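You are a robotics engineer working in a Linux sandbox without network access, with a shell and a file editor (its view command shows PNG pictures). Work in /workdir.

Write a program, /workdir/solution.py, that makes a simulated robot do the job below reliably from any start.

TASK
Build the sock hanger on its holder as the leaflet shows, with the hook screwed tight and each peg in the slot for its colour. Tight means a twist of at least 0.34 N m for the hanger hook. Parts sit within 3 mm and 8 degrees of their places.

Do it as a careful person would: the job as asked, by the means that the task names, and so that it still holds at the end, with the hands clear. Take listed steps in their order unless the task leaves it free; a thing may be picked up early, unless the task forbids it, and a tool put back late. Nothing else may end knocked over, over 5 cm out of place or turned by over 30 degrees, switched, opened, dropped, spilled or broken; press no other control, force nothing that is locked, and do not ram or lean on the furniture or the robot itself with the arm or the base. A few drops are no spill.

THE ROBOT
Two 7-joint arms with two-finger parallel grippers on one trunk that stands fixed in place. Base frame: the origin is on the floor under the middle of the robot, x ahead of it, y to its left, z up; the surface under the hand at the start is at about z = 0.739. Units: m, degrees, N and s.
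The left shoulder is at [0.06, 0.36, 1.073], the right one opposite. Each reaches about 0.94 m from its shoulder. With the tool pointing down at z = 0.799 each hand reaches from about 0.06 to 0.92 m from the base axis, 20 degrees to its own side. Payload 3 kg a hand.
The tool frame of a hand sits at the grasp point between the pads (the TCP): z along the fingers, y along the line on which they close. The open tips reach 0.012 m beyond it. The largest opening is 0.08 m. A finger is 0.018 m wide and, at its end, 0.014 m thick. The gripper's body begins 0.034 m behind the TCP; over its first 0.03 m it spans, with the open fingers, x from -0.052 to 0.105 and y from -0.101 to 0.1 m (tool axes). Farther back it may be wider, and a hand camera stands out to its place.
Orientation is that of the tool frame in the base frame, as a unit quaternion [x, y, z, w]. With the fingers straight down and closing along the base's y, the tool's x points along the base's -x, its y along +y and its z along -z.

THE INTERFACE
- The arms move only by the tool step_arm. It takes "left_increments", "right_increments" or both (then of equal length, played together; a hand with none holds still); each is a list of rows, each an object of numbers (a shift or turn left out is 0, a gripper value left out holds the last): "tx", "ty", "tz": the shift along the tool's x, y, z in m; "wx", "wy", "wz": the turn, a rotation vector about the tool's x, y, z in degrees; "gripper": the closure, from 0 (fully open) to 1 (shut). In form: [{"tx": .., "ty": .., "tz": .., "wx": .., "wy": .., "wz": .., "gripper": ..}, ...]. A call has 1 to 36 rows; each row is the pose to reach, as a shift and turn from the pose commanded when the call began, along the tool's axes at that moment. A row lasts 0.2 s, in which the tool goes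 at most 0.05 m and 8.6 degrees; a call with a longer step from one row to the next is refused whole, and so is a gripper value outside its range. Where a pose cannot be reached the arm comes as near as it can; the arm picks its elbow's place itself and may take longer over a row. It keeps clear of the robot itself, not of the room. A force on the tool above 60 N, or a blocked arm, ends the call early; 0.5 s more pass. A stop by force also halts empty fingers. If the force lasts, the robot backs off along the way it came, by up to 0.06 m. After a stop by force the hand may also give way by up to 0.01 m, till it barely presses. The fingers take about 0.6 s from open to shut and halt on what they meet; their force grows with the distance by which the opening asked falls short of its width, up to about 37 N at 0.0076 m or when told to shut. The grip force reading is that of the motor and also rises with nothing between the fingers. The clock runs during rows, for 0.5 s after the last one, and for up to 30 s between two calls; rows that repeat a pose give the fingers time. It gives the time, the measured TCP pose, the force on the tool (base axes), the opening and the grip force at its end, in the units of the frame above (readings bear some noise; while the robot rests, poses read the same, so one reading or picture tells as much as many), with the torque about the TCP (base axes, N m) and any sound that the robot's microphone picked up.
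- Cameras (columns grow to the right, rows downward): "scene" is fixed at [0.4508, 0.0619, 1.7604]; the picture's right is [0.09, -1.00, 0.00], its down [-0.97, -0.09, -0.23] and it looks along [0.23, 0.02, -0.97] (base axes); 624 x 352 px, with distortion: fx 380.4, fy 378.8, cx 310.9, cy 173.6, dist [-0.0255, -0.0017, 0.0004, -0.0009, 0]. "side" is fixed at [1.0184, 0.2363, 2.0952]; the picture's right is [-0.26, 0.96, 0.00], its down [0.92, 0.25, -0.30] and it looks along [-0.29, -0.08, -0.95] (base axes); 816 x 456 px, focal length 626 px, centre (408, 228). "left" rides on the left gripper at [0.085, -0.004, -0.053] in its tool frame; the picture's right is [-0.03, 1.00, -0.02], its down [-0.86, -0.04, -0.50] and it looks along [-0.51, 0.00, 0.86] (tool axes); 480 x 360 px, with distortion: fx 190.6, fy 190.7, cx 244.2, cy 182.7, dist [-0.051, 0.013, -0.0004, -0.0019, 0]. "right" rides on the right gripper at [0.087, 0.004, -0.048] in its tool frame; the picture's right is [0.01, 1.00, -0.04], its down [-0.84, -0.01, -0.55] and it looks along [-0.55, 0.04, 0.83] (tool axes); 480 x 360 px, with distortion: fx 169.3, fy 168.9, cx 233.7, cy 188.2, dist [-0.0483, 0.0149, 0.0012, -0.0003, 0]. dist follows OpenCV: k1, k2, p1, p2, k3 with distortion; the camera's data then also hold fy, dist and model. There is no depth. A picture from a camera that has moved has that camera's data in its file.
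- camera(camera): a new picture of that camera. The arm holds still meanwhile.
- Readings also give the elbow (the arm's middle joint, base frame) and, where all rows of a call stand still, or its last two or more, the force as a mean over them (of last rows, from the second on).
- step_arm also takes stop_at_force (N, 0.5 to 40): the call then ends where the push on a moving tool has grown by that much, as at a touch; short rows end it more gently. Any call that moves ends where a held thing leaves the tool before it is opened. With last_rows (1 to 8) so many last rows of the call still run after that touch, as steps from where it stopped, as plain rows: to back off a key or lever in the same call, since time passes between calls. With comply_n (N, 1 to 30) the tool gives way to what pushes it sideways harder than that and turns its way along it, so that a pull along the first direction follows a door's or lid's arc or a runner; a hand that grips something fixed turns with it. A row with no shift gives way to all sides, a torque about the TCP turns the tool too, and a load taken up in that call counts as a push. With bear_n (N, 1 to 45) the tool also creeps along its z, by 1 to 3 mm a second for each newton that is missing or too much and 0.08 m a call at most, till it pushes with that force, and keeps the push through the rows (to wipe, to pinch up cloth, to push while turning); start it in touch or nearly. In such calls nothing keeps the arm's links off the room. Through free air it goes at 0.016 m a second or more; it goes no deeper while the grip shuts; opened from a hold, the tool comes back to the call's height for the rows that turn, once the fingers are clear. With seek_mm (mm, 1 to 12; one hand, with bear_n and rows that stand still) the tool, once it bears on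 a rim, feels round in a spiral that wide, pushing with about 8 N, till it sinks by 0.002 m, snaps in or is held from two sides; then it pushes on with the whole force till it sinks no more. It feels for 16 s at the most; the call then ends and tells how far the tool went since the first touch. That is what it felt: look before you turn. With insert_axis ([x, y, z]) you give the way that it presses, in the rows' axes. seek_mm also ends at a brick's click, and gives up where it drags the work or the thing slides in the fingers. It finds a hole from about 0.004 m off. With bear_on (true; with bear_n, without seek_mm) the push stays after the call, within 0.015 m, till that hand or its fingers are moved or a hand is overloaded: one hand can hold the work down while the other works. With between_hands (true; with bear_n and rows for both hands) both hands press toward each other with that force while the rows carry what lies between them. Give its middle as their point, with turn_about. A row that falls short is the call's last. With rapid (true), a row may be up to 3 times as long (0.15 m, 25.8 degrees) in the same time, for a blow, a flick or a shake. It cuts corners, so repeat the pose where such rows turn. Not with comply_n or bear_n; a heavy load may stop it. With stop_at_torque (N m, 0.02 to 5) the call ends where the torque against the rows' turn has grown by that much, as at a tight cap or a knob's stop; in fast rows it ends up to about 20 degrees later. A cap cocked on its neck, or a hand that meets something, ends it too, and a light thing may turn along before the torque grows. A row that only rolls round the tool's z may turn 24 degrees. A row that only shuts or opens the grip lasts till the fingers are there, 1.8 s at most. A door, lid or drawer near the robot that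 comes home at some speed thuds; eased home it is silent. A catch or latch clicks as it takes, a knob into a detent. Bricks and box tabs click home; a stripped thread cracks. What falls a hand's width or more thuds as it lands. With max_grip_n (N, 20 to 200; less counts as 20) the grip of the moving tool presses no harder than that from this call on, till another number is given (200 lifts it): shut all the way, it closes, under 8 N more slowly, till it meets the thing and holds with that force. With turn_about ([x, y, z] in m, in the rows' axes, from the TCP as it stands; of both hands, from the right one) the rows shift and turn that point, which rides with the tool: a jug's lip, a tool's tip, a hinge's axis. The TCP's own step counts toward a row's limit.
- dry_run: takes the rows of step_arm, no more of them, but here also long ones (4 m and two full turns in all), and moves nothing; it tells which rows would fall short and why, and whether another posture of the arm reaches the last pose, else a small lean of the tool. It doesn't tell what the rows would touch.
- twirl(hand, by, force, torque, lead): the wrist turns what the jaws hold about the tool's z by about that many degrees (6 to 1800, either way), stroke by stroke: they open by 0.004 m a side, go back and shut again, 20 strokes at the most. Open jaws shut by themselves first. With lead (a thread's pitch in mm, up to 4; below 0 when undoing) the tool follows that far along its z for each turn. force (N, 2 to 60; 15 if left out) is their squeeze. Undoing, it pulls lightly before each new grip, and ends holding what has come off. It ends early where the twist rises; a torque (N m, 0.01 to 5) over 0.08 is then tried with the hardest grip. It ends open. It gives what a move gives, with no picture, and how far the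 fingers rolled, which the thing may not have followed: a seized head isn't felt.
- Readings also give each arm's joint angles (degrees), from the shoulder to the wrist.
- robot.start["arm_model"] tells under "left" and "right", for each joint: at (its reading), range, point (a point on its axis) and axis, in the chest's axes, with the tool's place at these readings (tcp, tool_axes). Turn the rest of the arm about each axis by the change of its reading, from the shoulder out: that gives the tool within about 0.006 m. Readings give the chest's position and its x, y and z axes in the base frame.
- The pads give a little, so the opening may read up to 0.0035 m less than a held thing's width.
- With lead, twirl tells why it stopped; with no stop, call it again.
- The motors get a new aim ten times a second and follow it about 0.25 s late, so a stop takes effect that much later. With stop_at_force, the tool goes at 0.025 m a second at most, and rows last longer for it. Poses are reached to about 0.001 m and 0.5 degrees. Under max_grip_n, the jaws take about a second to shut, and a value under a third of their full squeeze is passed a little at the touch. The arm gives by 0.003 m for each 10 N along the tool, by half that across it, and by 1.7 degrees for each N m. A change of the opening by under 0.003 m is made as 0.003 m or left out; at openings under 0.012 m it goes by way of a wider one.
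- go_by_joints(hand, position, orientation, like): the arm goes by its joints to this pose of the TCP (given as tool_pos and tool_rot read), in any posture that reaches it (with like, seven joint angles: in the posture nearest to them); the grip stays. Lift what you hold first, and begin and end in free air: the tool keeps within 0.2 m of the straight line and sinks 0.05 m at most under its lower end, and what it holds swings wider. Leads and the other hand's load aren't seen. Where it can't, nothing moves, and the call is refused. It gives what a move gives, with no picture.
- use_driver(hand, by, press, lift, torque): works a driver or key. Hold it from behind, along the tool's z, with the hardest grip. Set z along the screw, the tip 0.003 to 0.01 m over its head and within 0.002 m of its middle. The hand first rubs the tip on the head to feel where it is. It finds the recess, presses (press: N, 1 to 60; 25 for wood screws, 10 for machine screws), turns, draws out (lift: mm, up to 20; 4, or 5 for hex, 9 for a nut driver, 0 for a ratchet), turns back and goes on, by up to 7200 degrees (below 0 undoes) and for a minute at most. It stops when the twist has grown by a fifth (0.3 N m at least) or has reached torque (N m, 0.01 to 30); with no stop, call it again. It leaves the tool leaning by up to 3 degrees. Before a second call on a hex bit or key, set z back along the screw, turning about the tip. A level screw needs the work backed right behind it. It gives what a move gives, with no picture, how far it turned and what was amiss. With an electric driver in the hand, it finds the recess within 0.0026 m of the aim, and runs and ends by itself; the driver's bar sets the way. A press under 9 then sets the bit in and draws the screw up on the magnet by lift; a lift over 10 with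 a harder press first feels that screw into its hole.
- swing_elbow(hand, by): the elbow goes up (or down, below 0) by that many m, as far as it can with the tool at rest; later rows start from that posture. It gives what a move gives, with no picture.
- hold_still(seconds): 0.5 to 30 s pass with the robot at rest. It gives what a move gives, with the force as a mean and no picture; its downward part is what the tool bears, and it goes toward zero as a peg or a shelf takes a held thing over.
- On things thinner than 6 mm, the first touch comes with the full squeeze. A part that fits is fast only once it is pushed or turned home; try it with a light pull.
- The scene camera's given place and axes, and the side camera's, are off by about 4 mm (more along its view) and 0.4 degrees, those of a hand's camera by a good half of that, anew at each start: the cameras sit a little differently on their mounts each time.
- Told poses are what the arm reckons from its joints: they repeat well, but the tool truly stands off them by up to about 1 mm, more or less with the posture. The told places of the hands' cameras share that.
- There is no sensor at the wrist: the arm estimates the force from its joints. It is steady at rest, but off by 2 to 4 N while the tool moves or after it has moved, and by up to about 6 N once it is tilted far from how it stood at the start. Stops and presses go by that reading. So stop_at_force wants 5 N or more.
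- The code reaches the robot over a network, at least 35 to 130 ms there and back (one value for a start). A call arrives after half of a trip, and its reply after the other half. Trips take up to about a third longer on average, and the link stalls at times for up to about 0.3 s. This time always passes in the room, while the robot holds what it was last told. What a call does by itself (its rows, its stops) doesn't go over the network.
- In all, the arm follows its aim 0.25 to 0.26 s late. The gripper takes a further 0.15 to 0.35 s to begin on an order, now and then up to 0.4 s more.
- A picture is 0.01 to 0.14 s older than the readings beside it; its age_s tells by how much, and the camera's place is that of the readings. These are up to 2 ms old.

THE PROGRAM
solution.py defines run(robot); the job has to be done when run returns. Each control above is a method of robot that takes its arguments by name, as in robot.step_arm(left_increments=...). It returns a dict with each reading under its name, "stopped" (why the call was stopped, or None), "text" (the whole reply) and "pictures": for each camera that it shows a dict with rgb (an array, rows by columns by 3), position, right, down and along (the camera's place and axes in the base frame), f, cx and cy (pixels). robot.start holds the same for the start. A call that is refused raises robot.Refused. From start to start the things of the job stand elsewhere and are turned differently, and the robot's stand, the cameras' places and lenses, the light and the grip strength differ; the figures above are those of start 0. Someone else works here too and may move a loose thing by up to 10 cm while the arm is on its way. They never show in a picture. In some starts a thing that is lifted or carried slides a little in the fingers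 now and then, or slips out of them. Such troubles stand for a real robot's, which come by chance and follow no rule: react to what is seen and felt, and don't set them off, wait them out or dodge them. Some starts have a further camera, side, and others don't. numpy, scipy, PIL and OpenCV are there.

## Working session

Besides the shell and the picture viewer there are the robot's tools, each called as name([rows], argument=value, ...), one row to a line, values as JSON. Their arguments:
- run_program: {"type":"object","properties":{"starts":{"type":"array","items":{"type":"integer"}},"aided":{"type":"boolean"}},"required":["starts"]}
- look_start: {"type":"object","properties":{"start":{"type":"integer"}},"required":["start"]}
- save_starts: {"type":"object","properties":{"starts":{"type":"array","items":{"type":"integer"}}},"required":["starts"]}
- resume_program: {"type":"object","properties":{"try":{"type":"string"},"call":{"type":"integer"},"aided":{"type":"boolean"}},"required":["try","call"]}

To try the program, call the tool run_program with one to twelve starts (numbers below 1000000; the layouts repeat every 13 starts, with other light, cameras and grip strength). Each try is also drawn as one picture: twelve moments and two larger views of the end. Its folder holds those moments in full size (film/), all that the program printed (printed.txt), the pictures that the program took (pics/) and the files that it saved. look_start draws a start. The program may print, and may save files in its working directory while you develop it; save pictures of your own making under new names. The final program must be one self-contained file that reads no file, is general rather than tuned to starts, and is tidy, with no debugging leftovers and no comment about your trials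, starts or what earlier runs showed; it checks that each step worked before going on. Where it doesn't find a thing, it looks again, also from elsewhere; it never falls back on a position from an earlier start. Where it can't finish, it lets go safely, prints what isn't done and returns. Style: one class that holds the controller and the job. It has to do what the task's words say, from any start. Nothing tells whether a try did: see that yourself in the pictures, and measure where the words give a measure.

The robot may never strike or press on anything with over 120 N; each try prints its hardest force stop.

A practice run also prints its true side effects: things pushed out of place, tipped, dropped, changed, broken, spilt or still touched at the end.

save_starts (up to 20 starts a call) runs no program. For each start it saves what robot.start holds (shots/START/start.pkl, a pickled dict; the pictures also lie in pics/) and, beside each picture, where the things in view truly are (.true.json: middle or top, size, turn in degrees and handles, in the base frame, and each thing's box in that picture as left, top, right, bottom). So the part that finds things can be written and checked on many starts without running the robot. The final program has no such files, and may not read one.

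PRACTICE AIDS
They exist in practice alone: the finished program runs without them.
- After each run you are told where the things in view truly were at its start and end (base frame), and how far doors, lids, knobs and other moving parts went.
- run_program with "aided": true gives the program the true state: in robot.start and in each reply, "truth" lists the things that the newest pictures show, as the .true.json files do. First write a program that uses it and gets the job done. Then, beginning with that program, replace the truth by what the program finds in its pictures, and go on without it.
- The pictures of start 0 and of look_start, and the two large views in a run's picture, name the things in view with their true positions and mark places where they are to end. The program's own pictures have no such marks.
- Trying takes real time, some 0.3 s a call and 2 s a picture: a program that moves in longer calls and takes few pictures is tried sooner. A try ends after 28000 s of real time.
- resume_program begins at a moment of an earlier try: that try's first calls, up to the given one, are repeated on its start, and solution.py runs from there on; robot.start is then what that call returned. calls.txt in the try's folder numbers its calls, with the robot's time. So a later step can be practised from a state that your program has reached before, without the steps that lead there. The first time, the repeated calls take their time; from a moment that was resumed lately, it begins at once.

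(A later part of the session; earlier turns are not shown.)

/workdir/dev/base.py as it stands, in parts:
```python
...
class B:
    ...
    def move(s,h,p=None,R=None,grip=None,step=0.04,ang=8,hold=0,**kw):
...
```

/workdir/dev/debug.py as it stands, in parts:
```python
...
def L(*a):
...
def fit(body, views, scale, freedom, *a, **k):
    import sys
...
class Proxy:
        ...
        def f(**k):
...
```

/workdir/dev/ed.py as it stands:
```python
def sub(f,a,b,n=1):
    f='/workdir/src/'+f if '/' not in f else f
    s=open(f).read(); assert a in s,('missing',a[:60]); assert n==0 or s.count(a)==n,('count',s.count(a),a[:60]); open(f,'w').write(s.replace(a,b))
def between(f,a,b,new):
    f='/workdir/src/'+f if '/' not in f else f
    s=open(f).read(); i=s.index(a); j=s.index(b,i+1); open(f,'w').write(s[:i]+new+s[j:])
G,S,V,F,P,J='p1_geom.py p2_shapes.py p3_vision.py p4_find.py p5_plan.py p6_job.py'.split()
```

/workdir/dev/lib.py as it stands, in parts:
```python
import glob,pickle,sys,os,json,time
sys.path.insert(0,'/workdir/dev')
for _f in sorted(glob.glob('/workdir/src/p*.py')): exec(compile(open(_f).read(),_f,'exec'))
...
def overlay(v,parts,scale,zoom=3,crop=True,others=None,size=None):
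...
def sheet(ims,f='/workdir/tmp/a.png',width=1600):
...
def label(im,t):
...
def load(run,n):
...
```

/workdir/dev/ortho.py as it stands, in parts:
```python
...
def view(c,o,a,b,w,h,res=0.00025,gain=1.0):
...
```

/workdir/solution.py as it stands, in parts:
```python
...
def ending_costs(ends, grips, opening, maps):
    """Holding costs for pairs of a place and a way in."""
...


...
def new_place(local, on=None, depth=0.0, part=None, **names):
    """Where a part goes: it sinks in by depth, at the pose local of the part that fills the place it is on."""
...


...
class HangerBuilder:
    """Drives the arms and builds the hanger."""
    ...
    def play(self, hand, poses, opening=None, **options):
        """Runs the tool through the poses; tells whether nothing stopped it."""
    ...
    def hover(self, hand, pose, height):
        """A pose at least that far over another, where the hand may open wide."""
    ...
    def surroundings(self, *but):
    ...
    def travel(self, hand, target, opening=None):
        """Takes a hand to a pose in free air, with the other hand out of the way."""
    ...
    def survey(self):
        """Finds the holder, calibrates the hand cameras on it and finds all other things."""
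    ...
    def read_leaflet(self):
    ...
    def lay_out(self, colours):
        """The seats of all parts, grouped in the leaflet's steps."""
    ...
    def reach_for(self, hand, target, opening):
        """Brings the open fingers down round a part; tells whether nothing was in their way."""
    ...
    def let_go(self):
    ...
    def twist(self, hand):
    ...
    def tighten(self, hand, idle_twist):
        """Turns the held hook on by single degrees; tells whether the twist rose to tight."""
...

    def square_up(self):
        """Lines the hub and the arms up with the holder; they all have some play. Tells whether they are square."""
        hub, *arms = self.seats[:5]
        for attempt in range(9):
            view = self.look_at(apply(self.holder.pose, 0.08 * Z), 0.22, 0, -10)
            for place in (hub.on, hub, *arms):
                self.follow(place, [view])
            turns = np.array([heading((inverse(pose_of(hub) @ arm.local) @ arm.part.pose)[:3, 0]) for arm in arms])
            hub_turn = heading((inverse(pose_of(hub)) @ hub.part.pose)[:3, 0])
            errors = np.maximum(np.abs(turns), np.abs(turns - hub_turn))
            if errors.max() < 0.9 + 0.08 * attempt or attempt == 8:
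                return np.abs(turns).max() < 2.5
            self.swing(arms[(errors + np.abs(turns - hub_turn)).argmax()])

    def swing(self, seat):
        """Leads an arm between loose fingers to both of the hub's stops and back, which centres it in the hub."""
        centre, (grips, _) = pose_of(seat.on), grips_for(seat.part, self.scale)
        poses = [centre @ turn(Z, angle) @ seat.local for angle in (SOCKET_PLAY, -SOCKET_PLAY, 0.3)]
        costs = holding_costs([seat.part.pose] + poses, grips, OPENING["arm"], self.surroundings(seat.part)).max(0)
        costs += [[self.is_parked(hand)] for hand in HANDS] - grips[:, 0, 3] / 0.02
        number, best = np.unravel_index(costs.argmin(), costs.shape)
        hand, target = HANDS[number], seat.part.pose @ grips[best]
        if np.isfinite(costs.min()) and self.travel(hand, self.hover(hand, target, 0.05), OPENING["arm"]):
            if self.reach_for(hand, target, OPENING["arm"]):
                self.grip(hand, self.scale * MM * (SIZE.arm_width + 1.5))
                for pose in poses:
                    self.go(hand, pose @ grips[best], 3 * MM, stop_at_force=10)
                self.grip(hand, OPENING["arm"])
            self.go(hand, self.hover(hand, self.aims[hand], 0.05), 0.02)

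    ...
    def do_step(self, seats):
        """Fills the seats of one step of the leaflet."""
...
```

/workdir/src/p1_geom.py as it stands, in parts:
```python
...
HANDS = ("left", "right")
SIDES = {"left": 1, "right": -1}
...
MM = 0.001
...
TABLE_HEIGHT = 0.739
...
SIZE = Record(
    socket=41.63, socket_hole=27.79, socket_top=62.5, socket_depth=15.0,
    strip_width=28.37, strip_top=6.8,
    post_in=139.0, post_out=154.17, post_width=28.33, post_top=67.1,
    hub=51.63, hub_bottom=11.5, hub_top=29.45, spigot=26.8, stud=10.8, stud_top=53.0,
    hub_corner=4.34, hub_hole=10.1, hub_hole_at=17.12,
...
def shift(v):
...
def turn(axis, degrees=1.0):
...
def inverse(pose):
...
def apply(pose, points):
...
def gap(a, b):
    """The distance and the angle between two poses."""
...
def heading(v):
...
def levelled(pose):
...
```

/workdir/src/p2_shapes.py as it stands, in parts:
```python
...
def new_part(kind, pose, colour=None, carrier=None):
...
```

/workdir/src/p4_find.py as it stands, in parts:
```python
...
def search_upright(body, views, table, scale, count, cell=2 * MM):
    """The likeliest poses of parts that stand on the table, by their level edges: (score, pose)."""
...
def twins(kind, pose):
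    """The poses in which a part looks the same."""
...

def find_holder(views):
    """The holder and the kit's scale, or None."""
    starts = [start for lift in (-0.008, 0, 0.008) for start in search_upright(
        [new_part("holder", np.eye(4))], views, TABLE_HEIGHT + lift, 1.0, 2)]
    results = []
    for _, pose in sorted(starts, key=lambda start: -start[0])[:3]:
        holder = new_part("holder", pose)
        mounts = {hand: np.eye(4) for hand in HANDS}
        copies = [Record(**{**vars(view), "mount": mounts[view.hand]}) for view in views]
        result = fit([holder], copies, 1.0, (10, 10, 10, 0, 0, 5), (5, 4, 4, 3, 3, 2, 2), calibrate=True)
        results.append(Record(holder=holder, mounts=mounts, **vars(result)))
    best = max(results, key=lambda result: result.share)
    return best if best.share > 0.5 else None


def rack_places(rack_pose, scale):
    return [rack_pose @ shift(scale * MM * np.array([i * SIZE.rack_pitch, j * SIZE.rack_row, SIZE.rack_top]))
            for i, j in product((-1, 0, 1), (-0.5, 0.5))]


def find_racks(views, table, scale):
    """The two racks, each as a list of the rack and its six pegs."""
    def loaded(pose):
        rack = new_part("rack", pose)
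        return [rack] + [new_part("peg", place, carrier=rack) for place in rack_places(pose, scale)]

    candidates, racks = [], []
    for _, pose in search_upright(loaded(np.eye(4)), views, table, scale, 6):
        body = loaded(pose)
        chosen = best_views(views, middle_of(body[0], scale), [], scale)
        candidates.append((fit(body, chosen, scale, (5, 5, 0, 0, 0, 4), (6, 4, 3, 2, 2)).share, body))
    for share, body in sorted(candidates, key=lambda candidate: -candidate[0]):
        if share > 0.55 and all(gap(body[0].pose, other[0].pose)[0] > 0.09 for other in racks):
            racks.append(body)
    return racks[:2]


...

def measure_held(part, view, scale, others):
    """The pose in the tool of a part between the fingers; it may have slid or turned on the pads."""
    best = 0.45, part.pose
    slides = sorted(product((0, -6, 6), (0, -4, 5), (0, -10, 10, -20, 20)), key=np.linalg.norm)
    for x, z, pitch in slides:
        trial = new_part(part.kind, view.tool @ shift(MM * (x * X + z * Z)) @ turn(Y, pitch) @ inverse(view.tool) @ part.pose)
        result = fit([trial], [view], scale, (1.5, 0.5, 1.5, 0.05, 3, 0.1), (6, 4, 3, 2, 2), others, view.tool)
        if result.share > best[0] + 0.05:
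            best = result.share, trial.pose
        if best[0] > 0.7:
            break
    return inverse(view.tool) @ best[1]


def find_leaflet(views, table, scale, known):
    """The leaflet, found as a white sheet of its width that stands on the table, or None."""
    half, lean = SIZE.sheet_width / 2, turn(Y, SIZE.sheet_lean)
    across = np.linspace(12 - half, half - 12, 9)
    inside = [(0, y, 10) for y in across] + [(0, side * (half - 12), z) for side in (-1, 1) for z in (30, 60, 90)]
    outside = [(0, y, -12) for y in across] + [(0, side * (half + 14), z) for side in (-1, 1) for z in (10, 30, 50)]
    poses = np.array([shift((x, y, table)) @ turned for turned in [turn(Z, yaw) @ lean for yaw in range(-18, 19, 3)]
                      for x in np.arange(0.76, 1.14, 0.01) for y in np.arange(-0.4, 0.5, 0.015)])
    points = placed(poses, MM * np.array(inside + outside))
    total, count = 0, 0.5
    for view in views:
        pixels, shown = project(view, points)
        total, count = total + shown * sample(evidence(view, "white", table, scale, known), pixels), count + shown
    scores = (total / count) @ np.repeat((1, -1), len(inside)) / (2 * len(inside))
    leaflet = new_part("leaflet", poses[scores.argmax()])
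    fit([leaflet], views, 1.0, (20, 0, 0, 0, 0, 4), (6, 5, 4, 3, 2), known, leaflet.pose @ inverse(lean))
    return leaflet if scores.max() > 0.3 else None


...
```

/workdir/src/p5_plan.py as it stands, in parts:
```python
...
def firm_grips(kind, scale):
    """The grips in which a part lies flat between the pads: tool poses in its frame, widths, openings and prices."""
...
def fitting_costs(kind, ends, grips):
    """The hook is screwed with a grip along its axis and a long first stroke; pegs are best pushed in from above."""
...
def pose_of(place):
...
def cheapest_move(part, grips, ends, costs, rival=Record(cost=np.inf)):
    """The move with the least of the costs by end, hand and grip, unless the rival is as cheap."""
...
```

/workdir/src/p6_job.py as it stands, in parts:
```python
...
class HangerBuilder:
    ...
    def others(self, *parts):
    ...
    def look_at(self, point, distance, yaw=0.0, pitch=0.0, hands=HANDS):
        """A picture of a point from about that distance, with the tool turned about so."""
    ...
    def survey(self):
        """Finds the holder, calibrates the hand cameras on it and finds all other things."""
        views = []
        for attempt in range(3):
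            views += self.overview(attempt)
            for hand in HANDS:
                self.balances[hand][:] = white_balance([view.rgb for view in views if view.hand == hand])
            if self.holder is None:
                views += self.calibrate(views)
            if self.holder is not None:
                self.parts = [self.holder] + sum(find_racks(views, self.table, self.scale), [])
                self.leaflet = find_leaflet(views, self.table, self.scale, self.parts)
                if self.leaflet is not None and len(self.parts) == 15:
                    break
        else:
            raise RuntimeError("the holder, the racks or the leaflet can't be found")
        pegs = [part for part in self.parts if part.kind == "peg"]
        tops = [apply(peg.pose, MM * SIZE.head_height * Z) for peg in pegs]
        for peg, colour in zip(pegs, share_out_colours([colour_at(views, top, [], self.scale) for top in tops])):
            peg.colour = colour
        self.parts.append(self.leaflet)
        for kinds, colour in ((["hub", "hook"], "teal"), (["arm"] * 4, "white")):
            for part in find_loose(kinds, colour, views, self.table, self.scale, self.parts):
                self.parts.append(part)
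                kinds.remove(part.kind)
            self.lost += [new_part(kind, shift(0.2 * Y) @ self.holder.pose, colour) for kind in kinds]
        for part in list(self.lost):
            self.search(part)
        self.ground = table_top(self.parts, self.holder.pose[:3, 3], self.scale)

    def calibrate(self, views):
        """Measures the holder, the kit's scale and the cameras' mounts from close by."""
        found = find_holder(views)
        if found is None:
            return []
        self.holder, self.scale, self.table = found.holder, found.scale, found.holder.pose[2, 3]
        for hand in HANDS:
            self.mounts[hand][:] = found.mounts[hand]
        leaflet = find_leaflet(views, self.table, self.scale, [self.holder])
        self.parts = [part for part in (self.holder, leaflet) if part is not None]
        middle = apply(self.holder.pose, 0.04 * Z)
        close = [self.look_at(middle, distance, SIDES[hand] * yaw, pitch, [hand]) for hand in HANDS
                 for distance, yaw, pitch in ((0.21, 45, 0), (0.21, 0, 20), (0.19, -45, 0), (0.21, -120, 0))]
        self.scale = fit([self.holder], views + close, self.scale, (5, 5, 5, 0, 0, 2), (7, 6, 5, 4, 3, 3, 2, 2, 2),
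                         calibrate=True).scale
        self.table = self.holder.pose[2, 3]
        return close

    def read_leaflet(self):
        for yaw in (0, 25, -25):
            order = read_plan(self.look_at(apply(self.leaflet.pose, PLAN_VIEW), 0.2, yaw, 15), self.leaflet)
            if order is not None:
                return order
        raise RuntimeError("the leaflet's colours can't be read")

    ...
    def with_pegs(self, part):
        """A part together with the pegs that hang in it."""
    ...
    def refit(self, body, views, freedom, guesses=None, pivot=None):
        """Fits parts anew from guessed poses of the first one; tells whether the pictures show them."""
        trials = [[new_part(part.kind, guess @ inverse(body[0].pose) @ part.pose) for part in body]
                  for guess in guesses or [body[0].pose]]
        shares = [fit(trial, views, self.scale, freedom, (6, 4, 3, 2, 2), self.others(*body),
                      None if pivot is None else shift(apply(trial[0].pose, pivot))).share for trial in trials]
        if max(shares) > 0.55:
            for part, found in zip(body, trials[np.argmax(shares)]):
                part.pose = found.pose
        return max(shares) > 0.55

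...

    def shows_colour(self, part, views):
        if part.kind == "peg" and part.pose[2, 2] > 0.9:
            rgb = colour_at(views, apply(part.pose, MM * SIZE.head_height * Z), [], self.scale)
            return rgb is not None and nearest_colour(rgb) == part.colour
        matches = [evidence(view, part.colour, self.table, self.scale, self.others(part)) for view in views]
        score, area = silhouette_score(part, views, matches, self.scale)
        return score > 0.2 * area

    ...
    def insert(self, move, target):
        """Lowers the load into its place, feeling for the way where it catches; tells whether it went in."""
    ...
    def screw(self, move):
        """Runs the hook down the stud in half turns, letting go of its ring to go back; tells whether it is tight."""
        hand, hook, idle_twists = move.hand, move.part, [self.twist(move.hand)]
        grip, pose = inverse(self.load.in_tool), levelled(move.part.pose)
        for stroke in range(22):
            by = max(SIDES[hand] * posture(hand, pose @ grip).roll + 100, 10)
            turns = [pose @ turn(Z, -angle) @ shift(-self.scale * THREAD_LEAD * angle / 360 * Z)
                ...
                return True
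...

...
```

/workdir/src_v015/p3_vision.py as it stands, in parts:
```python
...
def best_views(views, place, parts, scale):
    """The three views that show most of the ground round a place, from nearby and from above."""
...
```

```bash
cd /workdir; cat > tmp/e.py <<'EOF'
import sys; sys.path.insert(0,'/workdir/dev')
from ed import *
between(F,'def find_holder(','def rack_places(','''def holder_guesses(views):
    starts = [start for lift in (-0.008, 0, 0.008) for start in search_upright(
        [new_part("holder", np.eye(4))], views, TABLE_HEIGHT + lift, 1.0, 2)]
    return [pose for _, pose in sorted(starts, key=lambda start: -start[0])[:3]]


def fit_holder(poses, views):
    """The holder fitted from the best of some guessed poses, with the kit's scale and the cameras' mounts."""
    results = []
    for pose in poses:
        holder = new_part("holder", pose)
        mounts = {hand: np.eye(4) for hand in HANDS}
        copies = [Record(**{**vars(view), "mount": mounts[view.hand]}) for view in views]
        result = fit([holder], copies, 1.0, (10, 10, 10, 0, 0, 5), (7, 6, 5, 4, 3, 3, 2, 2, 2), calibrate=True)
        results.append(Record(holder=holder, mounts=mounts, **vars(result)))
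    return max(results, key=lambda result: result.share)


''')
between(J,'        found = find_holder(views)','    def read_leaflet','''        found = fit_holder(holder_guesses(views), views)
        if found.share < 0.45:
            return []
        pose = found.holder.pose
        leaflet = find_leaflet(views, pose[2, 3], found.scale, [found.holder])
        self.parts = [part for part in (found.holder, leaflet) if part is not None]
        close = [self.look_at(apply(pose, 0.04 * Z), distance, SIDES[hand] * yaw, pitch, [hand]) for hand in HANDS
                 for distance, yaw, pitch in ((0.21, 45, 0), (0.21, 0, 20), (0.19, -45, 0), (0.21, -120, 0))]
        found = fit_holder([shift(lift * MM * Z) @ pose for lift in (-7, 0, 7)], views + close)
        if found.share > 0.55:
            self.holder, self.scale, self.table = found.holder, found.scale, found.holder.pose[2, 3]
            for hand in HANDS:
                self.mounts[hand][:] = found.mounts[hand]
        return close

''')
between(F,'def find_racks(','def measure_held(','''def rack_matches(body, views, table, scale):
    """The poses in which the pictures show a rack with its pegs, the best first."""
    def moved(pose):
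        return [new_part(part.kind, pose @ inverse(body[0].pose) @ part.pose) for part in body]

    matches = []
    for _, pose in search_upright(moved(np.eye(4)), views, table, scale, 5):
        chosen = best_views(views, apply(pose, 0.06 * Z), [], scale)
        for trial in (moved(pose @ shift(n * scale * MM * SIZE.rack_pitch * X)) for n in (-1, 0, 1)):
            matches.append((fit(trial, chosen, scale, (5, 5, 0, 0, 0, 4), (6, 4, 3, 2, 2)).share, trial[0].pose))
    return [pose for share, pose in sorted(matches, key=lambda match: -match[0]) if share > 0.55]


def find_racks(views, table, scale):
    """Up to two racks, each followed by its six pegs."""
    def loaded(pose):
        rack = new_part("rack", pose)
        return [rack] + [new_part("peg", place, carrier=rack) for place in rack_places(pose, scale)]

    poses = rack_matches(loaded(np.eye(4)), views, table, scale)
    poses = poses[:1] + [pose for pose in poses if gap(pose, poses[0])[0] > 0.095][:1]
    return [part for pose in poses for part in loaded(pose)]


def refind_rack(body, views, table, scale, known):
    """Finds a rack with its pegs again after it has been moved; tells whether it did."""
    was = body[0].pose
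    taken = [part.pose for part in known if part.kind == "rack" and part is not body[0]]
    for pose in rack_matches(body, views, table, scale):
        if all(gap(pose, other)[0] > 0.08 for other in taken):
            motion = min(twins("rack", pose), key=lambda twin: gap(twin, was)[1]) @ inverse(was)
            for part in body:
                part.pose = motion @ part.pose
            return True
    return False


''')
sub(J,'sum(find_racks(views, self.table, self.scale), [])','find_racks(views, self.table, self.scale)')
sub(F,'(20, 0, 0, 0, 0, 4), (6, 5, 4, 3, 2)','(20, 20, 0, 0, 0, 4), (6, 5, 4, 3, 2)')
EOF
python tmp/e.py; cat > dev/t4.py <<'EOF'
"""offline survey from saved views"""
from lib import *
ims=[]
for run in sys.argv[1:]:
    V=[load(run,n).view for n in range(13)]; t=time.time(); M={h:np.eye(4) for h in HANDS}; st=Record(**load(run,14).state)
    for v in V: v.mount=M[v.hand]; v.balance=st.balances[v.hand]
    a=fit_holder(holder_guesses(V[:5]),V[:5]); fs=[fit_holder([shift(l*MM*Z)@a.holder.pose],V) for l in (-7,0,7)]; f=max(fs,key=lambda f:f.share)
    for h in HANDS: M[h][:]=f.mounts[h]
    z,s=f.holder.pose[2,3],f.scale; t1=time.time()-t
    R=find_racks(V,z,s); known=[f.holder]+R; lf=find_leaflet(V,z,s,known)
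    old=[p for p in st.parts if p.kind=='rack']
    print(run[-2:],'%.2f'%a.share,np.round([x.share for x in fs],3),'z %.1f/%.1f s%.4f/%.4f'%(z*1000,st.table*1000,s,st.scale),(1000*M['right'][:3,3]).round(1),'racks',[round(1000*min(gap(p.pose,o.pose)[0] for o in old),1) for p in R if p.kind=='rack'],'leaf %.0f'%(1000*gap(lf.pose,st.leaflet.pose)[0]),'%.0f %.0fs'%(t1,time.time()-t))
    ims.append(label(overlay(V[4],[lf]+R,s,1,False),run[-2:]))
sheet(ims,'/workdir/tmp/a%s.png'%sys.argv[1][-2:],1460)
EOF
cd dev; export OMP_NUM_THREADS=1; python t4.py 015_start{13,14,15,16,17,18} > ../tmp/o1 & python t4.py 015_start{19,20,21,22,23,24}; wait; cat ../tmp/o1
```

```text
19 0.92 [0.627 0.92  0.92 ] z 735.1/735.1 s1.0263/1.0264 [ 2.   0.8 -5.4] racks [np.float64(0.1), np.float64(0.1)] leaf 5 7 13s
20 0.94 [0.939 0.939 0.807] z 733.3/733.3 s0.9833/0.9832 [ 0.2  0.5 -1.8] racks [np.float64(0.0), np.float64(0.0)] leaf 11 7 13s
21 0.94 [0.926 0.931 0.818] z 750.2/748.4 s0.9868/0.9867 [ 1.1 -0.8  1. ] racks [np.float64(1.8), np.float64(150.3)] leaf 3 7 13s
22 0.90 [0.903 0.915 0.745] z 731.0/731.0 s0.9766/0.9766 [ 3.   0.2 -3.5] racks [np.float64(0.0), np.float64(0.0)] leaf 8 7 14s
23 0.90 [0.891 0.891 0.89 ] z 747.8/747.8 s1.0088/1.0088 [0.8 0.1 2.1] racks [np.float64(0.1), np.float64(0.4)] leaf 4 6 13s
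24 0.89 [0.906 0.908 0.908] z 739.8/739.7 s0.9931/0.9931 [ 0.7  3.1 -3.6] racks [np.float64(0.1), np.float64(0.1)] leaf 5 7 13s
13 0.89 [0.909 0.908 0.909] z 738.8/738.9 s0.9839/0.9839 [1.5 1.3 5.5] racks [np.float64(0.1), np.float64(0.1)] leaf 3 7 13s
14 0.93 [0.777 0.931 0.931] z 733.4/733.4 s1.0256/1.0256 [0.2 0.6 0.1] racks [np.float64(0.0), np.float64(0.0)] leaf 4 6 13sTraceback (most recent call last):
  File "/workdir/dev/t4.py", line 5, in <module>
    V=[load(run,n).view for n in range(13)]; t=time.time(); M={h:np.eye(4) for h in HANDS}; st=Record(**load(run,14).state)
                                                                                                        ~~~~^^^^^^^^
  File "/workdir/dev/lib.py", line 39, in load
    d=pickle.load(open(f'/workdir/runs/{run}/v{n:03d}.pkl','rb')); return Record(**d)
                  ~~~~^^^^^^^^^^^^^^^^^^^^^^^^^^^^^^^^^^^^^^^^^^
FileNotFoundError: [Errno 2] No such file or directory: '/workdir/runs/015_start15/v014.pkl'
```

```bash
cd /workdir; sed -i 's/load(run,14)/load(run,13)/' dev/t4.py; cat > tmp/e.py <<'EOF'
import sys; sys.path.insert(0,'/workdir/dev')
from ed import *
between(J,'        shares = [fit(trial, views','    def shows_colour','''        results = [fit(trial, views, self.scale, freedom, (6, 4, 3, 2, 2), self.others(*body),
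                       None if pivot is None else shift(apply(trial[0].pose, pivot))) for trial in trials]
        shares = [result.share * (result.count >= 12) for result in results]
        if max(shares) > 0.55:
            for part, found in zip(body, trials[np.argmax(shares)]):
                part.pose = found.pose
        return max(shares) > 0.55

    def follow(self, place, views):
        """Measures anew a part that sits in its place, within the play that it has there."""
        part, tenon = place.part, self.scale * MM * SIZE.tenon_at * X
        if part.kind == "rack":
            return self.refit(self.with_pegs(part), views, (2, 2, 0, 0, 0, 1.5))
        if part.kind != "arm":
            return self.refit([part], views, (0.6, 0.6, 0, 0, 0, 1.5), [part.pose, pose_of(place)])
        swings = [pose_of(place) @ shift(tenon) @ turn(Z, angle) @ shift(-tenon) for angle in range(-9, 10, 3)]
        return self.refit(self.with_pegs(part), views, (1.5, 1.5, 0, 0, 0, 2), [part.pose] + swings, tenon)

''')
sub(J,'''        grip, pose = inverse(self.load.in_tool), levelled(move.part.pose)
''','''        pose = shift([*pose_of(move.place)[:2, 3], hook.pose[2, 3]]) @ turn(Z, heading(hook.pose[:3, 0]))
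        grip = inverse(pose) @ self.aims[hand]
''')
EOF
python tmp/e.py; grep -h "refit" runs/015_*/log.txt | awk '{k=$2; s=$3; n=substr($4,2); if (s>0.55) print k,n}' | sort -k1,1 -k2,2n | awk '{a[$1]=a[$1]" "$2; c[$1]++; if(c[$1]==14) print $1,a[$1]}'; grep -n "refit hub" runs/015_start13/log.txt | cut -c1-150
```

```text
arm  104 106 116 121 130 138 141 141 144 145 146 147 147 148
holder  100 101 103 103 104 127 128 128 193 203 205 208 214 218
hub  5 5 5 5 5 5 5 6 6 7 7 8 10 11
peg  38 38 45 52 62 62 62 63 67 67 70 71 73 79
103:          refit hub 0.95 n158 /1 d [-0.3  0.6 -0. ] [-0.  -0.  -0.2] (748.3 234.4 738.9|y134.9 t0.0) TRUE d[ 0.7 -0.4  0.1] y-135.0 t0
137:          refit hub 0.98 n163 /1 d [ 0.1 -0.1  0.4] [ -0.   -0.2 -90. ] (704.5 100.9 789.6|y49.8 t0.0) TRUE d[ 0.5  0.1 -0.7] y-130.0 t0
167:          refit hub 0.75 n6 /1 d [ 0.  0. -0.] [-0.   0.   0.1] (704.5 100.9 789.1|y50.0 t0.0) TRUE d[ 0.5  0.1 -0.1] y-130.0 t0
183:          refit hub 0.90 n19 /1 d [ 0.3 -0.1  0. ] [-0.  0. -0.] (704.8 100.8 789.1|y50.0 t0.0) TRUE d[ 0.2  0.2 -0.1] y-130.0 t0
214:          refit hub 1.00 n5 /1 d [-0.8  0.7 -0. ] [-0. -0. -0.] (704.1 101.4 789.1|y49.9 t0.0) TRUE d[ 0.9 -0.4 -0.1] y-130.0 t0
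230:          refit hub 0.86 n77 /1 d [ 0.4 -0.5 -0. ] [-0.  -0.   0.1] (704.5 101.0 789.1|y50.0 t0.0) TRUE d[-0.5  0.  -0.1] y-130.0 t0
260:          refit hub 0.78 n79 /1 d [-0.5  0.2 -0. ] [-0.   0.  -0.2] (704.0 101.2 789.1|y49.8 t0.0) TRUE d[ 0.  -0.2 -0.1] y-130.0 t0
276:          refit hub 0.81 n76 /1 d [ 0.1  0.1 -0. ] [-0.   0.  -0.1] (704.0 101.3 789.1|y49.7 t0.0) TRUE d[-0.  -0.3 -0.1] y-130.0 t0
306:          refit hub 0.71 n55 /1 d [ 0.2  0.1 -0. ] [-0. -0.  0.] (704.3 101.4 789.1|y49.7 t0.0) TRUE d[-0.3 -0.4 -0.1] y-130.0 t0
322:          refit hub 0.66 n46 /1 d [-0.1 -0.1  0. ] [-0.  -0.   0.3] (704.2 101.3 789.1|y50.0 t0.0) TRUE d[-0.2 -0.3 -0.1] y-130.0 t0
395:          refit hub 0.89 n32 /1 d [ 0.4 -0.   0. ] [ 0.  -0.  -0.4] (704.5 101.3 789.1|y49.6 t0.0) TRUE d[-0.5 -0.3 -0.1] y-130.0 t0
536:          refit hub 0.93 n38 /1 d [-0.3 -0.5 -0. ] [ 0.   0.  -1.8] (704.2 100.8 789.1|y47.8 t0.0) TRUE d[-0.2  0.2 -0.1] y-132.0 t0
1199:    refit hub 0.82 n41 /1 d [ 0.5 -0.2  0. ] [0.  0.  2.4] (704.7 100.6 789.1|y50.2 t0.0) TRUE d[-0.7  0.4 -0.1] y-129.0 t0
1227:    refit hub 0.83 n35 /1 d [ 0.1 -0.4 -0. ] [ 0.  -0.  -2.3] (704.8 100.2 789.1|y47.8 t0.0) TRUE d[-0.8  0.8 -0.1] y-132.0 t0
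1240:    refit hub 0.69 n29 /1 d [ 0.3 -0.  -0. ] [ 0. -0. -0.] (705.1 100.2 789.1|y47.8 t0.0) TRUE d[-1.1  0.8 -0.1] y-132.0 t0
1267:    refit hub 0.83 n35 /1 d [ 0.5  0.2 -0. ] [-0.  -0.   1.6] (705.6 100.4 789.1|y49.4 t0.0) TRUE d[-1.6  0.6 -0.1] y-128.0 t0
1294:    refit hub 0.71 n30 /1 d [-0.7 -0.3 -0. ] [ 0.  -0.  -1.5] (704.9 100.1 789.1|y47.9 t0.0) TRUE d[-0.9  0.9 -0.1] y-132.0 t0
1321:    refit hub 0.79 n33 /1 d [ 1.1  0.2 -0. ] [-0.  -0.   0.5] (706.0 100.3 789.1|y48.4 t0.0) TRUE d[-2.   0.7 -0.1] y-129.0 t0
1348:    refit hub 0.75 n33 /1 d [ 0.1  1.1 -0. ] [ 0.  -0.  -1.4] (706.1 101.5 789.1|y47.0 t0.0) TRUE d[-2.1 -0.5 -0.1] y-132.0 t0
1361:    refit hub 0.77 n34 /1 d [ 0.6  0.1 -0. ] [-0.  -0.  -0.1] (706.7 101.6 789.1|y46.9 t0.0) TRUE d[-2.7 -0.6 -0.1] y-132.0 t0
1374:    refit hub 0.71 n32 /1 d [ 0.3 -0.1 -0. ] [ 0.  -0.  -0.3] (707.0 101.4 789.1|y46.6 t0.0) TRUE d[-3.  -0.4 -0.1] y-132.0 t0
```

```bash
cd /workdir; cat > tmp/e.py <<'EOF'
import sys; sys.path.insert(0,'/workdir/dev')
from ed import *
sub(J,'''            return self.refit([part], views, (0.6, 0.6, 0, 0, 0, 1.5), [part.pose, pose_of(place)])
''','''            turns = [pose_of(place) @ turn(Z, angle) for angle in (0, -2, 2)]
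            return self.refit([part], views, (0.5, 0.5, 0, 0, 0, 1.5), turns)
''')
between(J,'    def square_up(self):','    def swing(','''    def square_up(self):
        """Lines the hub and the arms up with the holder; they all have some play. Tells whether they are square."""
        hub, *arms = self.seats[:5]
        for attempt in range(9):
            view = self.look_at(apply(self.holder.pose, 0.08 * Z), 0.22, 0, -10)
            for place in (hub.on, *arms):
                self.follow(place, [view])
            turns = np.abs([heading((inverse(pose_of(hub) @ arm.local) @ arm.part.pose)[:3, 0]) for arm in arms])
            if attempt == 8 or attempt and turns.max() < 0.8 + 0.08 * attempt:
                return turns.max() < 2
            self.swing(arms[turns.argmax()])

''')
EOF
python tmp/e.py; cat > dev/x.py <<'EOF'

def probe(self):
    hook = self.seats[5].part
    self.refit([hook], [self.look_at(hook.pose[:3,3], 0.2)], (0.5,0.5,1,0,0,5))
    grips = firm_grips("hook", self.scale); place = new_place(hook.pose); ends=[(place,np.eye(4))]
    m = cheapest_move(hook, grips, ends, ending_costs(ends, grips, self.surroundings(hook)) + fitting_costs("hook", ends, grips))
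    t = hook.pose @ m.grip
    self.travel(m.hand, self.hover(m.hand, t, 0.04), 0.04); self.reach_for(m.hand, t, 0.04); t0 = self.twist(m.hand); self.grip(m.hand, 0)
    L("PROBE", t0); self.tighten(m.hand, t0); self.let_go(m)
def build(self):
    self.survey()
    steps = self.lay_out(self.read_leaflet())
    self.seats = sum(steps, [])
    for seats in steps[:3]:
        self.do_step(seats)
    self.square_up()
    probe(self)
    self.square_up()
HangerBuilder.build = build
EOF
cat src/p*.py dev/debug.py dev/x.py > solution.py; python -c "import ast;ast.parse(open('solution.py').read())"; cat dev/lg dev/yaws.py dev/sv.py
```

```text
#!/bin/bash
# lg RUN FROM_PATTERN NLINES [WIDTH]
sed -n "/$2/,\$p" runs/$1/log.txt | sed 's/{"[a-z]* joints allow[^}]*}//; s/  */ /g; s/stop_at_force/saf/; s/ q \[[^]]*\]//; s/stopped in row \([0-9]*\) ([a-z]* hand): the force on the tool changed.*/r\1 force/' | grep -v "=travel True\|^ *travel\|=look_at\|^ *plan \|^ *confirm \|=confirm True\|^ *aim \|^ *let_go\|^ *insert \|^ *shows_colour\|=shows_colour T\|=reach_for T\|carry_out\|^ *pick \|^ *next_move\|=pick T\|^ *reach_for\|^ *press \|^ *sits " | cut -c1-${4:-150} | head -${3:-60}
from lib import *
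for run in sys.argv[1:]:
    N=len(glob.glob(f'/workdir/runs/{run}/v*.pkl')); last=None; print(run)
    for n in range(N):
        d=load(run,n); out={}
        if not d.parts or not d.truth: continue
        h=d.parts[0].pose; y0=heading(h[:3,0])
        for x in d.truth:
            r=np.array(x['centre'])-h[:3,3]
            if 'arm' in x['name'] and 0.07<r[2]<0.085: k=int(round(wrapped(heading(r)-y0)/90))%4; out[k]=int(round(wrapped(x['yaw']-y0-90*k)))
            if 'hub' in x['name'] and r[2]>0.05: out['h']=int(round(wrapped(x['yaw']-y0,90)))
        s=[out.get(k,'.') for k in ('h',0,1,2,3)]
        pegs=sum('peg' in x['name'] and np.linalg.norm((np.array(x['centre'])-h[:3,3])[:2])<0.135 for x in d.truth)
        if s!=last: print('%d p%d:'%(n,pegs),' '.join('%s'%a for a in s),end=' | ')
        last=s
    print()
"""sv.py RUN zoom n n n ... : saved views with the believed parts drawn (suffix r: raw)"""
from lib import *
ims=[]
for a in sys.argv[3:]:
    d=load(sys.argv[1],int(a.rstrip('r')))
    ims.append(label(overlay(d.view,[] if a.endswith('r') else d.parts,d.scale,float(sys.argv[2]),crop=False),a))
sheet(ims)
```

run_program(starts=[14,15,19,21,22,23], aided=true)

```text
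start 14: the program ran to its end; ended at 416 s after 229 calls; force stops 0; side effects: none; picture: runs/019_start14/film.png
truly, at the start (base frame, m): hanger hub middle [0.57, 0.006, 0.759], turned -115.0 degrees; hanger arm middle [0.604, 0.226, 0.744], turned 10.0 degrees; hanger arm middle [0.73, 0.341, 0.744], turned -104.0 degrees; hanger arm middle [0.593, 0.365, 0.744], turned 54.0 degrees; hanger arm middle [0.758, 0.107, 0.744], turned -86.0 degrees; hanger peg middle [0.629, -0.137, 0.781], turned 108.0 degrees; hanger peg middle [0.702, -0.208, 0.781], turned 108.0 degrees; hanger peg middle [0.784, -0.134, 0.781], turned 104.0 degrees; hanger peg middle [0.657, -0.223, 0.781], turned 108.0 degrees; hanger peg middle [0.806, -0.221, 0.781], turned 104.0 degrees; hanger peg middle [0.643, -0.18, 0.781], turned 108.0 degrees; hanger peg middle [0.84, -0.167, 0.781], turned 104.0 degrees; hanger peg middle [0.795, -0.178, 0.781], turned 104.0 degrees; hanger peg middle [0.688, -0.166, 0.781], turned 108.0 degrees; hanger peg middle [0.83, -0.123, 0.781], turned 104.0 degrees; hanger peg middle [0.674, -0.123, 0.781], turned 108.0 degrees
truly, at the end (base frame, m): hanger hub middle [0.712, 0.038, 0.812], turned -41.0 degrees; hanger arm middle [0.649, 0.093, 0.814], turned 139.0 degrees; hanger arm middle [0.776, -0.016, 0.814], turned -41.0 degrees; hanger arm middle [0.593, 0.365, 0.744], turned 54.0 degrees; hanger arm middle [0.658, -0.025, 0.814], turned -131.0 degrees; hanger peg middle [0.629, -0.137, 0.781], turned 108.0 degrees; hanger peg middle [0.702, -0.208, 0.781], turned 108.0 degrees; hanger peg middle [0.784, -0.134, 0.781], turned 104.0 degrees; hanger peg middle [0.657, -0.223, 0.781], turned 108.0 degrees; hanger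 peg middle [0.806, -0.221, 0.781], turned 104.0 degrees; hanger peg middle [0.643, -0.18, 0.781], turned 108.0 degrees; hanger peg middle [0.84, -0.167, 0.781], turned 104.0 degrees; hanger peg middle [0.795, -0.178, 0.781], turned 104.0 degrees; hanger peg middle [0.688, -0.166, 0.781], turned 108.0 degrees; hanger peg middle [0.83, -0.123, 0.781], turned 104.0 degrees; hanger peg middle [0.674, -0.123, 0.781], turned 108.0 degrees
^^^^^^
  File "solution.py", line 1845, in do_step
    raise RuntimeError(f"no {seats[0].colour} {seats[0].kind} could be brought to its seat")
RuntimeError: no white arm could be brought to its seat

start 15: the program ran to its end; ended at 482 s after 274 calls; force stops 0; side effects: none; picture: runs/019_start15/film.png
truly, at the start (base frame, m): hanger hub middle [0.923, 0.543, 0.763], turned 104.0 degrees; hanger arm middle [0.65, 0.357, 0.748], turned 82.0 degrees; hanger arm middle [0.772, 0.506, 0.748], turned -87.0 degrees; hanger arm middle [0.576, 0.253, 0.748], turned -40.0 degrees; hanger arm middle [0.702, 0.337, 0.748], turned 81.0 degrees; hanger peg middle [0.588, -0.095, 0.784], turned 95.0 degrees; hanger peg middle [0.637, -0.135, 0.784], turned 95.0 degrees; hanger peg middle [0.751, -0.102, 0.784], turned 57.0 degrees; hanger peg middle [0.634, -0.091, 0.784], turned 95.0 degrees; hanger peg middle [0.813, -0.09, 0.784], turned 57.0 degrees; hanger peg middle [0.592, -0.138, 0.784], turned 93.0 degrees; hanger peg middle [0.789, -0.126, 0.784], turned -123.0 degrees; hanger peg middle [0.765, -0.163, 0.784], turned 57.0 degrees; hanger peg middle [0.641, -0.178, 0.784], turned 95.0 degrees; hanger peg middle [0.727, -0.138, 0.784], turned 57.0 degrees; hanger peg middle [0.596, -0.182, 0.784],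 turned 95.0 degrees
truly, at the end (base frame, m): hanger hub middle [0.725, 0.164, 0.814], turned 50.0 degrees; hanger arm middle [0.663, 0.216, 0.815], turned 140.0 degrees; hanger arm middle [0.672, 0.101, 0.815], turned -130.0 degrees; hanger arm middle [0.786, 0.11, 0.815], turned -42.0 degrees; hanger arm middle [0.778, 0.226, 0.815], turned 50.0 degrees; hanger peg middle [0.588, -0.095, 0.784], turned 95.0 degrees; hanger peg middle [0.637, -0.135, 0.784], turned 95.0 degrees; hanger peg middle [0.751, -0.102, 0.784], turned 57.0 degrees; hanger peg middle [0.634, -0.091, 0.784], turned 95.0 degrees; hanger peg middle [0.813, -0.09, 0.784], turned 57.0 degrees; hanger peg middle [0.592, -0.138, 0.784], turned 93.0 degrees; hanger peg middle [0.789, -0.126, 0.784], turned -123.0 degrees; hanger peg middle [0.765, -0.163, 0.784], turned 57.0 degrees; hanger peg middle [0.641, -0.178, 0.784], turned 95.0 degrees; hanger peg middle [0.727, -0.138, 0.784], turned 57.0 degrees; hanger peg middle [0.596, -0.182, 0.784], turned 95.0 degrees
^^^^^^
  File "solution.py", line 1845, in do_step
    raise RuntimeError(f"no {seats[0].colour} {seats[0].kind} could be brought to its seat")
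RuntimeError: no teal hook could be brought to its seat

start 19: the program ran to its end; ended at 693 s after 427 calls; force stops 0; side effects: none; picture: runs/019_start19/film.png
truly, at the start (base frame, m): hanger hub middle [0.789, 0.07, 0.761], turned -96.0 degrees; hanger arm middle [0.563, 0.302, 0.746], turned 97.0 degrees; hanger arm middle [0.849, 0.297, 0.746], turned 70.0 degrees; hanger arm middle [0.678, 0.07, 0.746], turned -134.0 degrees; hanger arm middle [0.726, 0.225, 0.746], turned -76.0 degrees; hanger peg middle [0.587, -0.16, 0.783], turned 91.0 degrees; hanger peg middle [0.635, -0.204, 0.783], turned 91.0 degrees; hanger peg middle [0.811, -0.263, 0.783], turned 131.0 degrees; hanger peg middle [0.588, -0.205, 0.783], turned 91.0 degrees; hanger peg middle [0.782, -0.229, 0.783], turned 131.0 degrees; hanger peg middle [0.587, -0.115, 0.783], turned 91.0 degrees; hanger peg middle [0.752, -0.195, 0.783], turned 131.0 degrees; hanger peg middle [0.847, -0.233, 0.783], turned 131.0 degrees; hanger peg middle [0.634, -0.159, 0.783], turned 91.0 degrees; hanger peg middle [0.788, -0.164, 0.783], turned 131.0 degrees; hanger peg middle [0.634, -0.114, 0.783], turned 91.0 degrees
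truly, at the end (base frame, m): hanger hub middle [0.719, 0.064, 0.814], turned 46.0 degrees; hanger arm middle [0.777, 0.124, 0.815], turned 46.0 degrees; hanger arm middle [0.658, 0.122, 0.815], turned 136.0 degrees; hanger arm middle [0.779, 0.005, 0.815], turned -44.0 degrees; hanger arm middle [0.66, 0.004, 0.815], turned -134.0 degrees; hanger peg middle [0.587, -0.16, 0.783], turned 91.0 degrees; hanger peg middle [0.635, -0.204, 0.783], turned 91.0 degrees; hanger peg middle [0.811, -0.263, 0.783], turned 131.0 degrees; hanger peg middle [0.588, -0.205, 0.783], turned 91.0 degrees; hanger peg middle [0.782, -0.229, 0.783], turned 131.0 degrees; hanger peg middle [0.587, -0.115, 0.783], turned 91.0 degrees; hanger peg middle [0.752, -0.195, 0.783], turned 131.0 degrees; hanger peg middle [0.847, -0.233, 0.783], turned 131.0 degrees; hanger peg middle [0.634, -0.159, 0.783], turned 91.0 degrees; hanger peg middle [0.788, -0.164, 0.783], turned 131.0 degrees; hanger peg middle [0.634, -0.114, 0.783], turned 91.0 degrees

start 21: the program ran to its end; ended at 362 s after 202 calls; force stops 0; side effects: none; picture: runs/019_start21/film.png
truly, at the start (base frame, m): hanger hub middle [0.654, 0.255, 0.775], turned -6.0 degrees; hanger arm middle [0.545, 0.13, 0.76], turned 96.0 degrees; hanger arm middle [0.575, 0.397, 0.76], turned -35.0 degrees; hanger arm middle [0.844, 0.493, 0.76], turned -129.0 degrees; hanger arm middle [0.819, 0.221, 0.76], turned -140.0 degrees; hanger peg middle [0.651, -0.129, 0.796], turned 105.0 degrees; hanger peg middle [0.695, -0.118, 0.796], turned 105.0 degrees; hanger peg middle [0.789, -0.058, 0.796], turned 89.0 degrees; hanger peg middle [0.673, -0.034, 0.796], turned 105.0 degrees; hanger peg middle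 [0.788, -0.102, 0.796], turned 89.0 degrees; hanger peg middle [0.684, -0.076, 0.796], turned 105.0 degrees; hanger peg middle [0.834, -0.016, 0.796], turned 89.0 degrees; hanger peg middle [0.833, -0.102, 0.796], turned 89.0 degrees; hanger peg middle [0.64, -0.087, 0.796], turned -73.0 degrees; hanger peg middle [0.789, -0.015, 0.796], turned 89.0 degrees; hanger peg middle [0.629, -0.046, 0.796], turned 105.0 degrees
truly, at the end (base frame, m): hanger hub middle [0.702, 0.162, 0.826], turned -39.0 degrees; hanger arm middle [0.639, 0.213, 0.827], turned 141.0 degrees; hanger arm middle [0.765, 0.112, 0.827], turned -39.0 degrees; hanger arm middle [0.651, 0.099, 0.827], turned -129.0 degrees; hanger arm middle [0.753, 0.225, 0.827], turned 51.0 degrees; hanger peg middle [0.651, -0.129, 0.796], turned 105.0 degrees; hanger peg middle [0.695, -0.118, 0.796], turned 105.0 degrees; hanger peg middle [0.789, -0.058, 0.796], turned 89.0 degrees; hanger peg middle [0.673, -0.034, 0.796], turned 105.0 degrees; hanger peg middle [0.788, -0.102, 0.796], turned 89.0 degrees; hanger peg middle [0.684, -0.076, 0.796], turned 105.0 degrees; hanger peg middle [0.834, -0.016, 0.796], turned 89.0 degrees; hanger peg middle [0.833, -0.102, 0.796], turned 89.0 degrees; hanger peg middle [0.64, -0.087, 0.796], turned -73.0 degrees; hanger peg middle [0.789, -0.015, 0.796], turned 89.0 degrees; hanger peg middle [0.629, -0.046, 0.796], turned 105.0 degrees
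^^^^^^
  File "solution.py", line 1845, in do_step
    raise RuntimeError(f"no {seats[0].colour} {seats[0].kind} could be brought to its seat")
RuntimeError: no teal hook could be brought to its seat

start 22: the program ran to its end; ended at 284 s after 105 calls; force stops 0; side effects: none; picture: runs/019_start22/film.png
truly, at the start (base frame, m): hanger hub middle [0.9, 0.151, 0.756], turned 5.0 degrees; hanger arm middle [0.772, 0.18, 0.742], turned -43.0 degrees; hanger arm middle [0.605, -0.141, 0.742], turned 42.0 degrees; hanger arm middle [0.859, -0.046, 0.742], turned -89.0 degrees; hanger arm middle [0.752, -0.178, 0.742], turned 65.0 degrees; hanger peg middle [0.563, -0.265, 0.777], turned 94.0 degrees; hanger peg middle [0.613, -0.348, 0.777], turned -85.0 degrees; hanger peg middle [0.803, -0.385, 0.777], turned 80.0 degrees; hanger peg middle [0.608, -0.262, 0.777], turned 93.0 degrees; hanger peg middle [0.81, -0.343, 0.777], turned -102.0 degrees; hanger peg middle [0.566, -0.308, 0.777], turned 94.0 degrees; hanger peg middle [0.862, -0.309, 0.777], turned 80.0 degrees; hanger peg middle [0.854, -0.351, 0.777], turned 80.0 degrees; hanger peg middle [0.61, -0.305, 0.777], turned 94.0 degrees; hanger peg middle [0.847, -0.393, 0.777], turned 80.0 degrees; hanger peg middle [0.569, -0.351, 0.777], turned 94.0 degrees
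truly, at the end (base frame, m): hanger hub middle [0.9, 0.151, 0.756], turned 5.0 degrees; hanger arm middle [0.772, 0.18, 0.742], turned -43.0 degrees; hanger arm middle [0.605, -0.141, 0.742], turned 42.0 degrees; hanger arm middle [0.859, -0.046, 0.742], turned -89.0 degrees; hanger arm middle [0.762, -0.175, 0.742], turned 65.0 degrees; hanger peg middle [0.563, -0.265, 0.777], turned 94.0 degrees; hanger peg middle [0.613, -0.348, 0.777], turned -85.0 degrees; hanger peg middle [0.803, -0.385, 0.777], turned 80.0 degrees; hanger peg middle [0.608, -0.262, 0.777], turned 93.0 degrees; hanger peg middle [0.81, -0.343, 0.777], turned -102.0 degrees; hanger peg middle [0.566, -0.308, 0.777], turned 94.0 degrees; hanger peg middle [0.862, -0.309, 0.777], turned 80.0 degrees; hanger peg middle [0.854, -0.351, 0.777], turned 80.0 degrees; hanger peg middle [0.61, -0.305, 0.777], turned 94.0 degrees; hanger peg middle [0.847, -0.393, 0.777], turned 80.0 degrees; hanger peg middle [0.569, -0.351, 0.777], turned 94.0 degrees
^^^^^^^
  File "solution.py", line 1845, in do_step
    raise RuntimeError(f"no {seats[0].colour} {seats[0].kind} could be brought to its seat")
RuntimeError: no teal hub could be brought to its seat

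start 23: the program ran to its end; ended at 267 s after 107 calls; force stops 0; side effects: none; picture: runs/019_start23/film.png
truly, at the start (base frame, m): hanger hub middle [0.759, 0.237, 0.773], turned 10.0 degrees; hanger arm middle [0.634, 0.24, 0.758], turned 73.0 degrees; hanger arm middle [0.918, 0.14, 0.758], turned 96.0 degrees; hanger arm middle [0.622, 0.109, 0.758], turned 176.0 degrees; hanger arm middle [0.834, 0.042, 0.758], turned -32.0 degrees; hanger peg middle [0.624, -0.279, 0.794], turned -97.0 degrees; hanger peg middle [0.621, -0.323, 0.794], turned 86.0 degrees; hanger peg middle [0.766, -0.317, 0.794], turned 60.0 degrees; hanger peg middle [0.67, -0.282, 0.794], turned 86.0 degrees; hanger peg middle [0.788, -0.279, 0.794], turned 60.0 degrees; hanger peg middle [0.664, -0.37, 0.794], turned 86.0 degrees; hanger peg middle [0.81, -0.241, 0.794], turned 60.0 degrees; hanger peg middle [0.85, -0.264, 0.794], turned 60.0 degrees; hanger peg middle [0.667, -0.326, 0.794], turned 86.0 degrees; hanger peg middle [0.806, -0.34, 0.794], turned 60.0 degrees; hanger peg middle [0.618, -0.367, 0.794], turned 89.0 degrees
truly, at the end (base frame, m): hanger hub middle [0.759, 0.237, 0.773], turned 10.0 degrees; hanger arm middle [0.634, 0.24, 0.758], turned 73.0 degrees; hanger arm middle [0.918, 0.14, 0.758], turned 96.0 degrees; hanger arm middle [0.622, 0.109, 0.758], turned 176.0 degrees; hanger arm middle [0.843, 0.04, 0.759], turned -36.0 degrees; hanger peg middle [0.624, -0.279, 0.794], turned -97.0 degrees; hanger peg middle [0.621, -0.323, 0.794], turned 86.0 degrees; hanger peg middle [0.766, -0.317, 0.794], turned 60.0 degrees; hanger peg middle [0.67, -0.282, 0.794], turned 86.0 degrees; hanger peg middle [0.788, -0.279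, 0.794], turned 60.0 degrees; hanger peg middle [0.664, -0.37, 0.794], turned 86.0 degrees; hanger peg middle [0.81, -0.241, 0.794], turned 60.0 degrees; hanger peg middle [0.85, -0.264, 0.794], turned 60.0 degrees; hanger peg middle [0.667, -0.326, 0.794], turned 86.0 degrees; hanger peg middle [0.806, -0.34, 0.794], turned 60.0 degrees; hanger peg middle [0.618, -0.367, 0.794], turned 89.0 degrees
^^^^^^^
  File "solution.py", line 1845, in do_step
    raise RuntimeError(f"no {seats[0].colour} {seats[0].kind} could be brought to its seat")
RuntimeError: no teal hub could be brought to its seat
```

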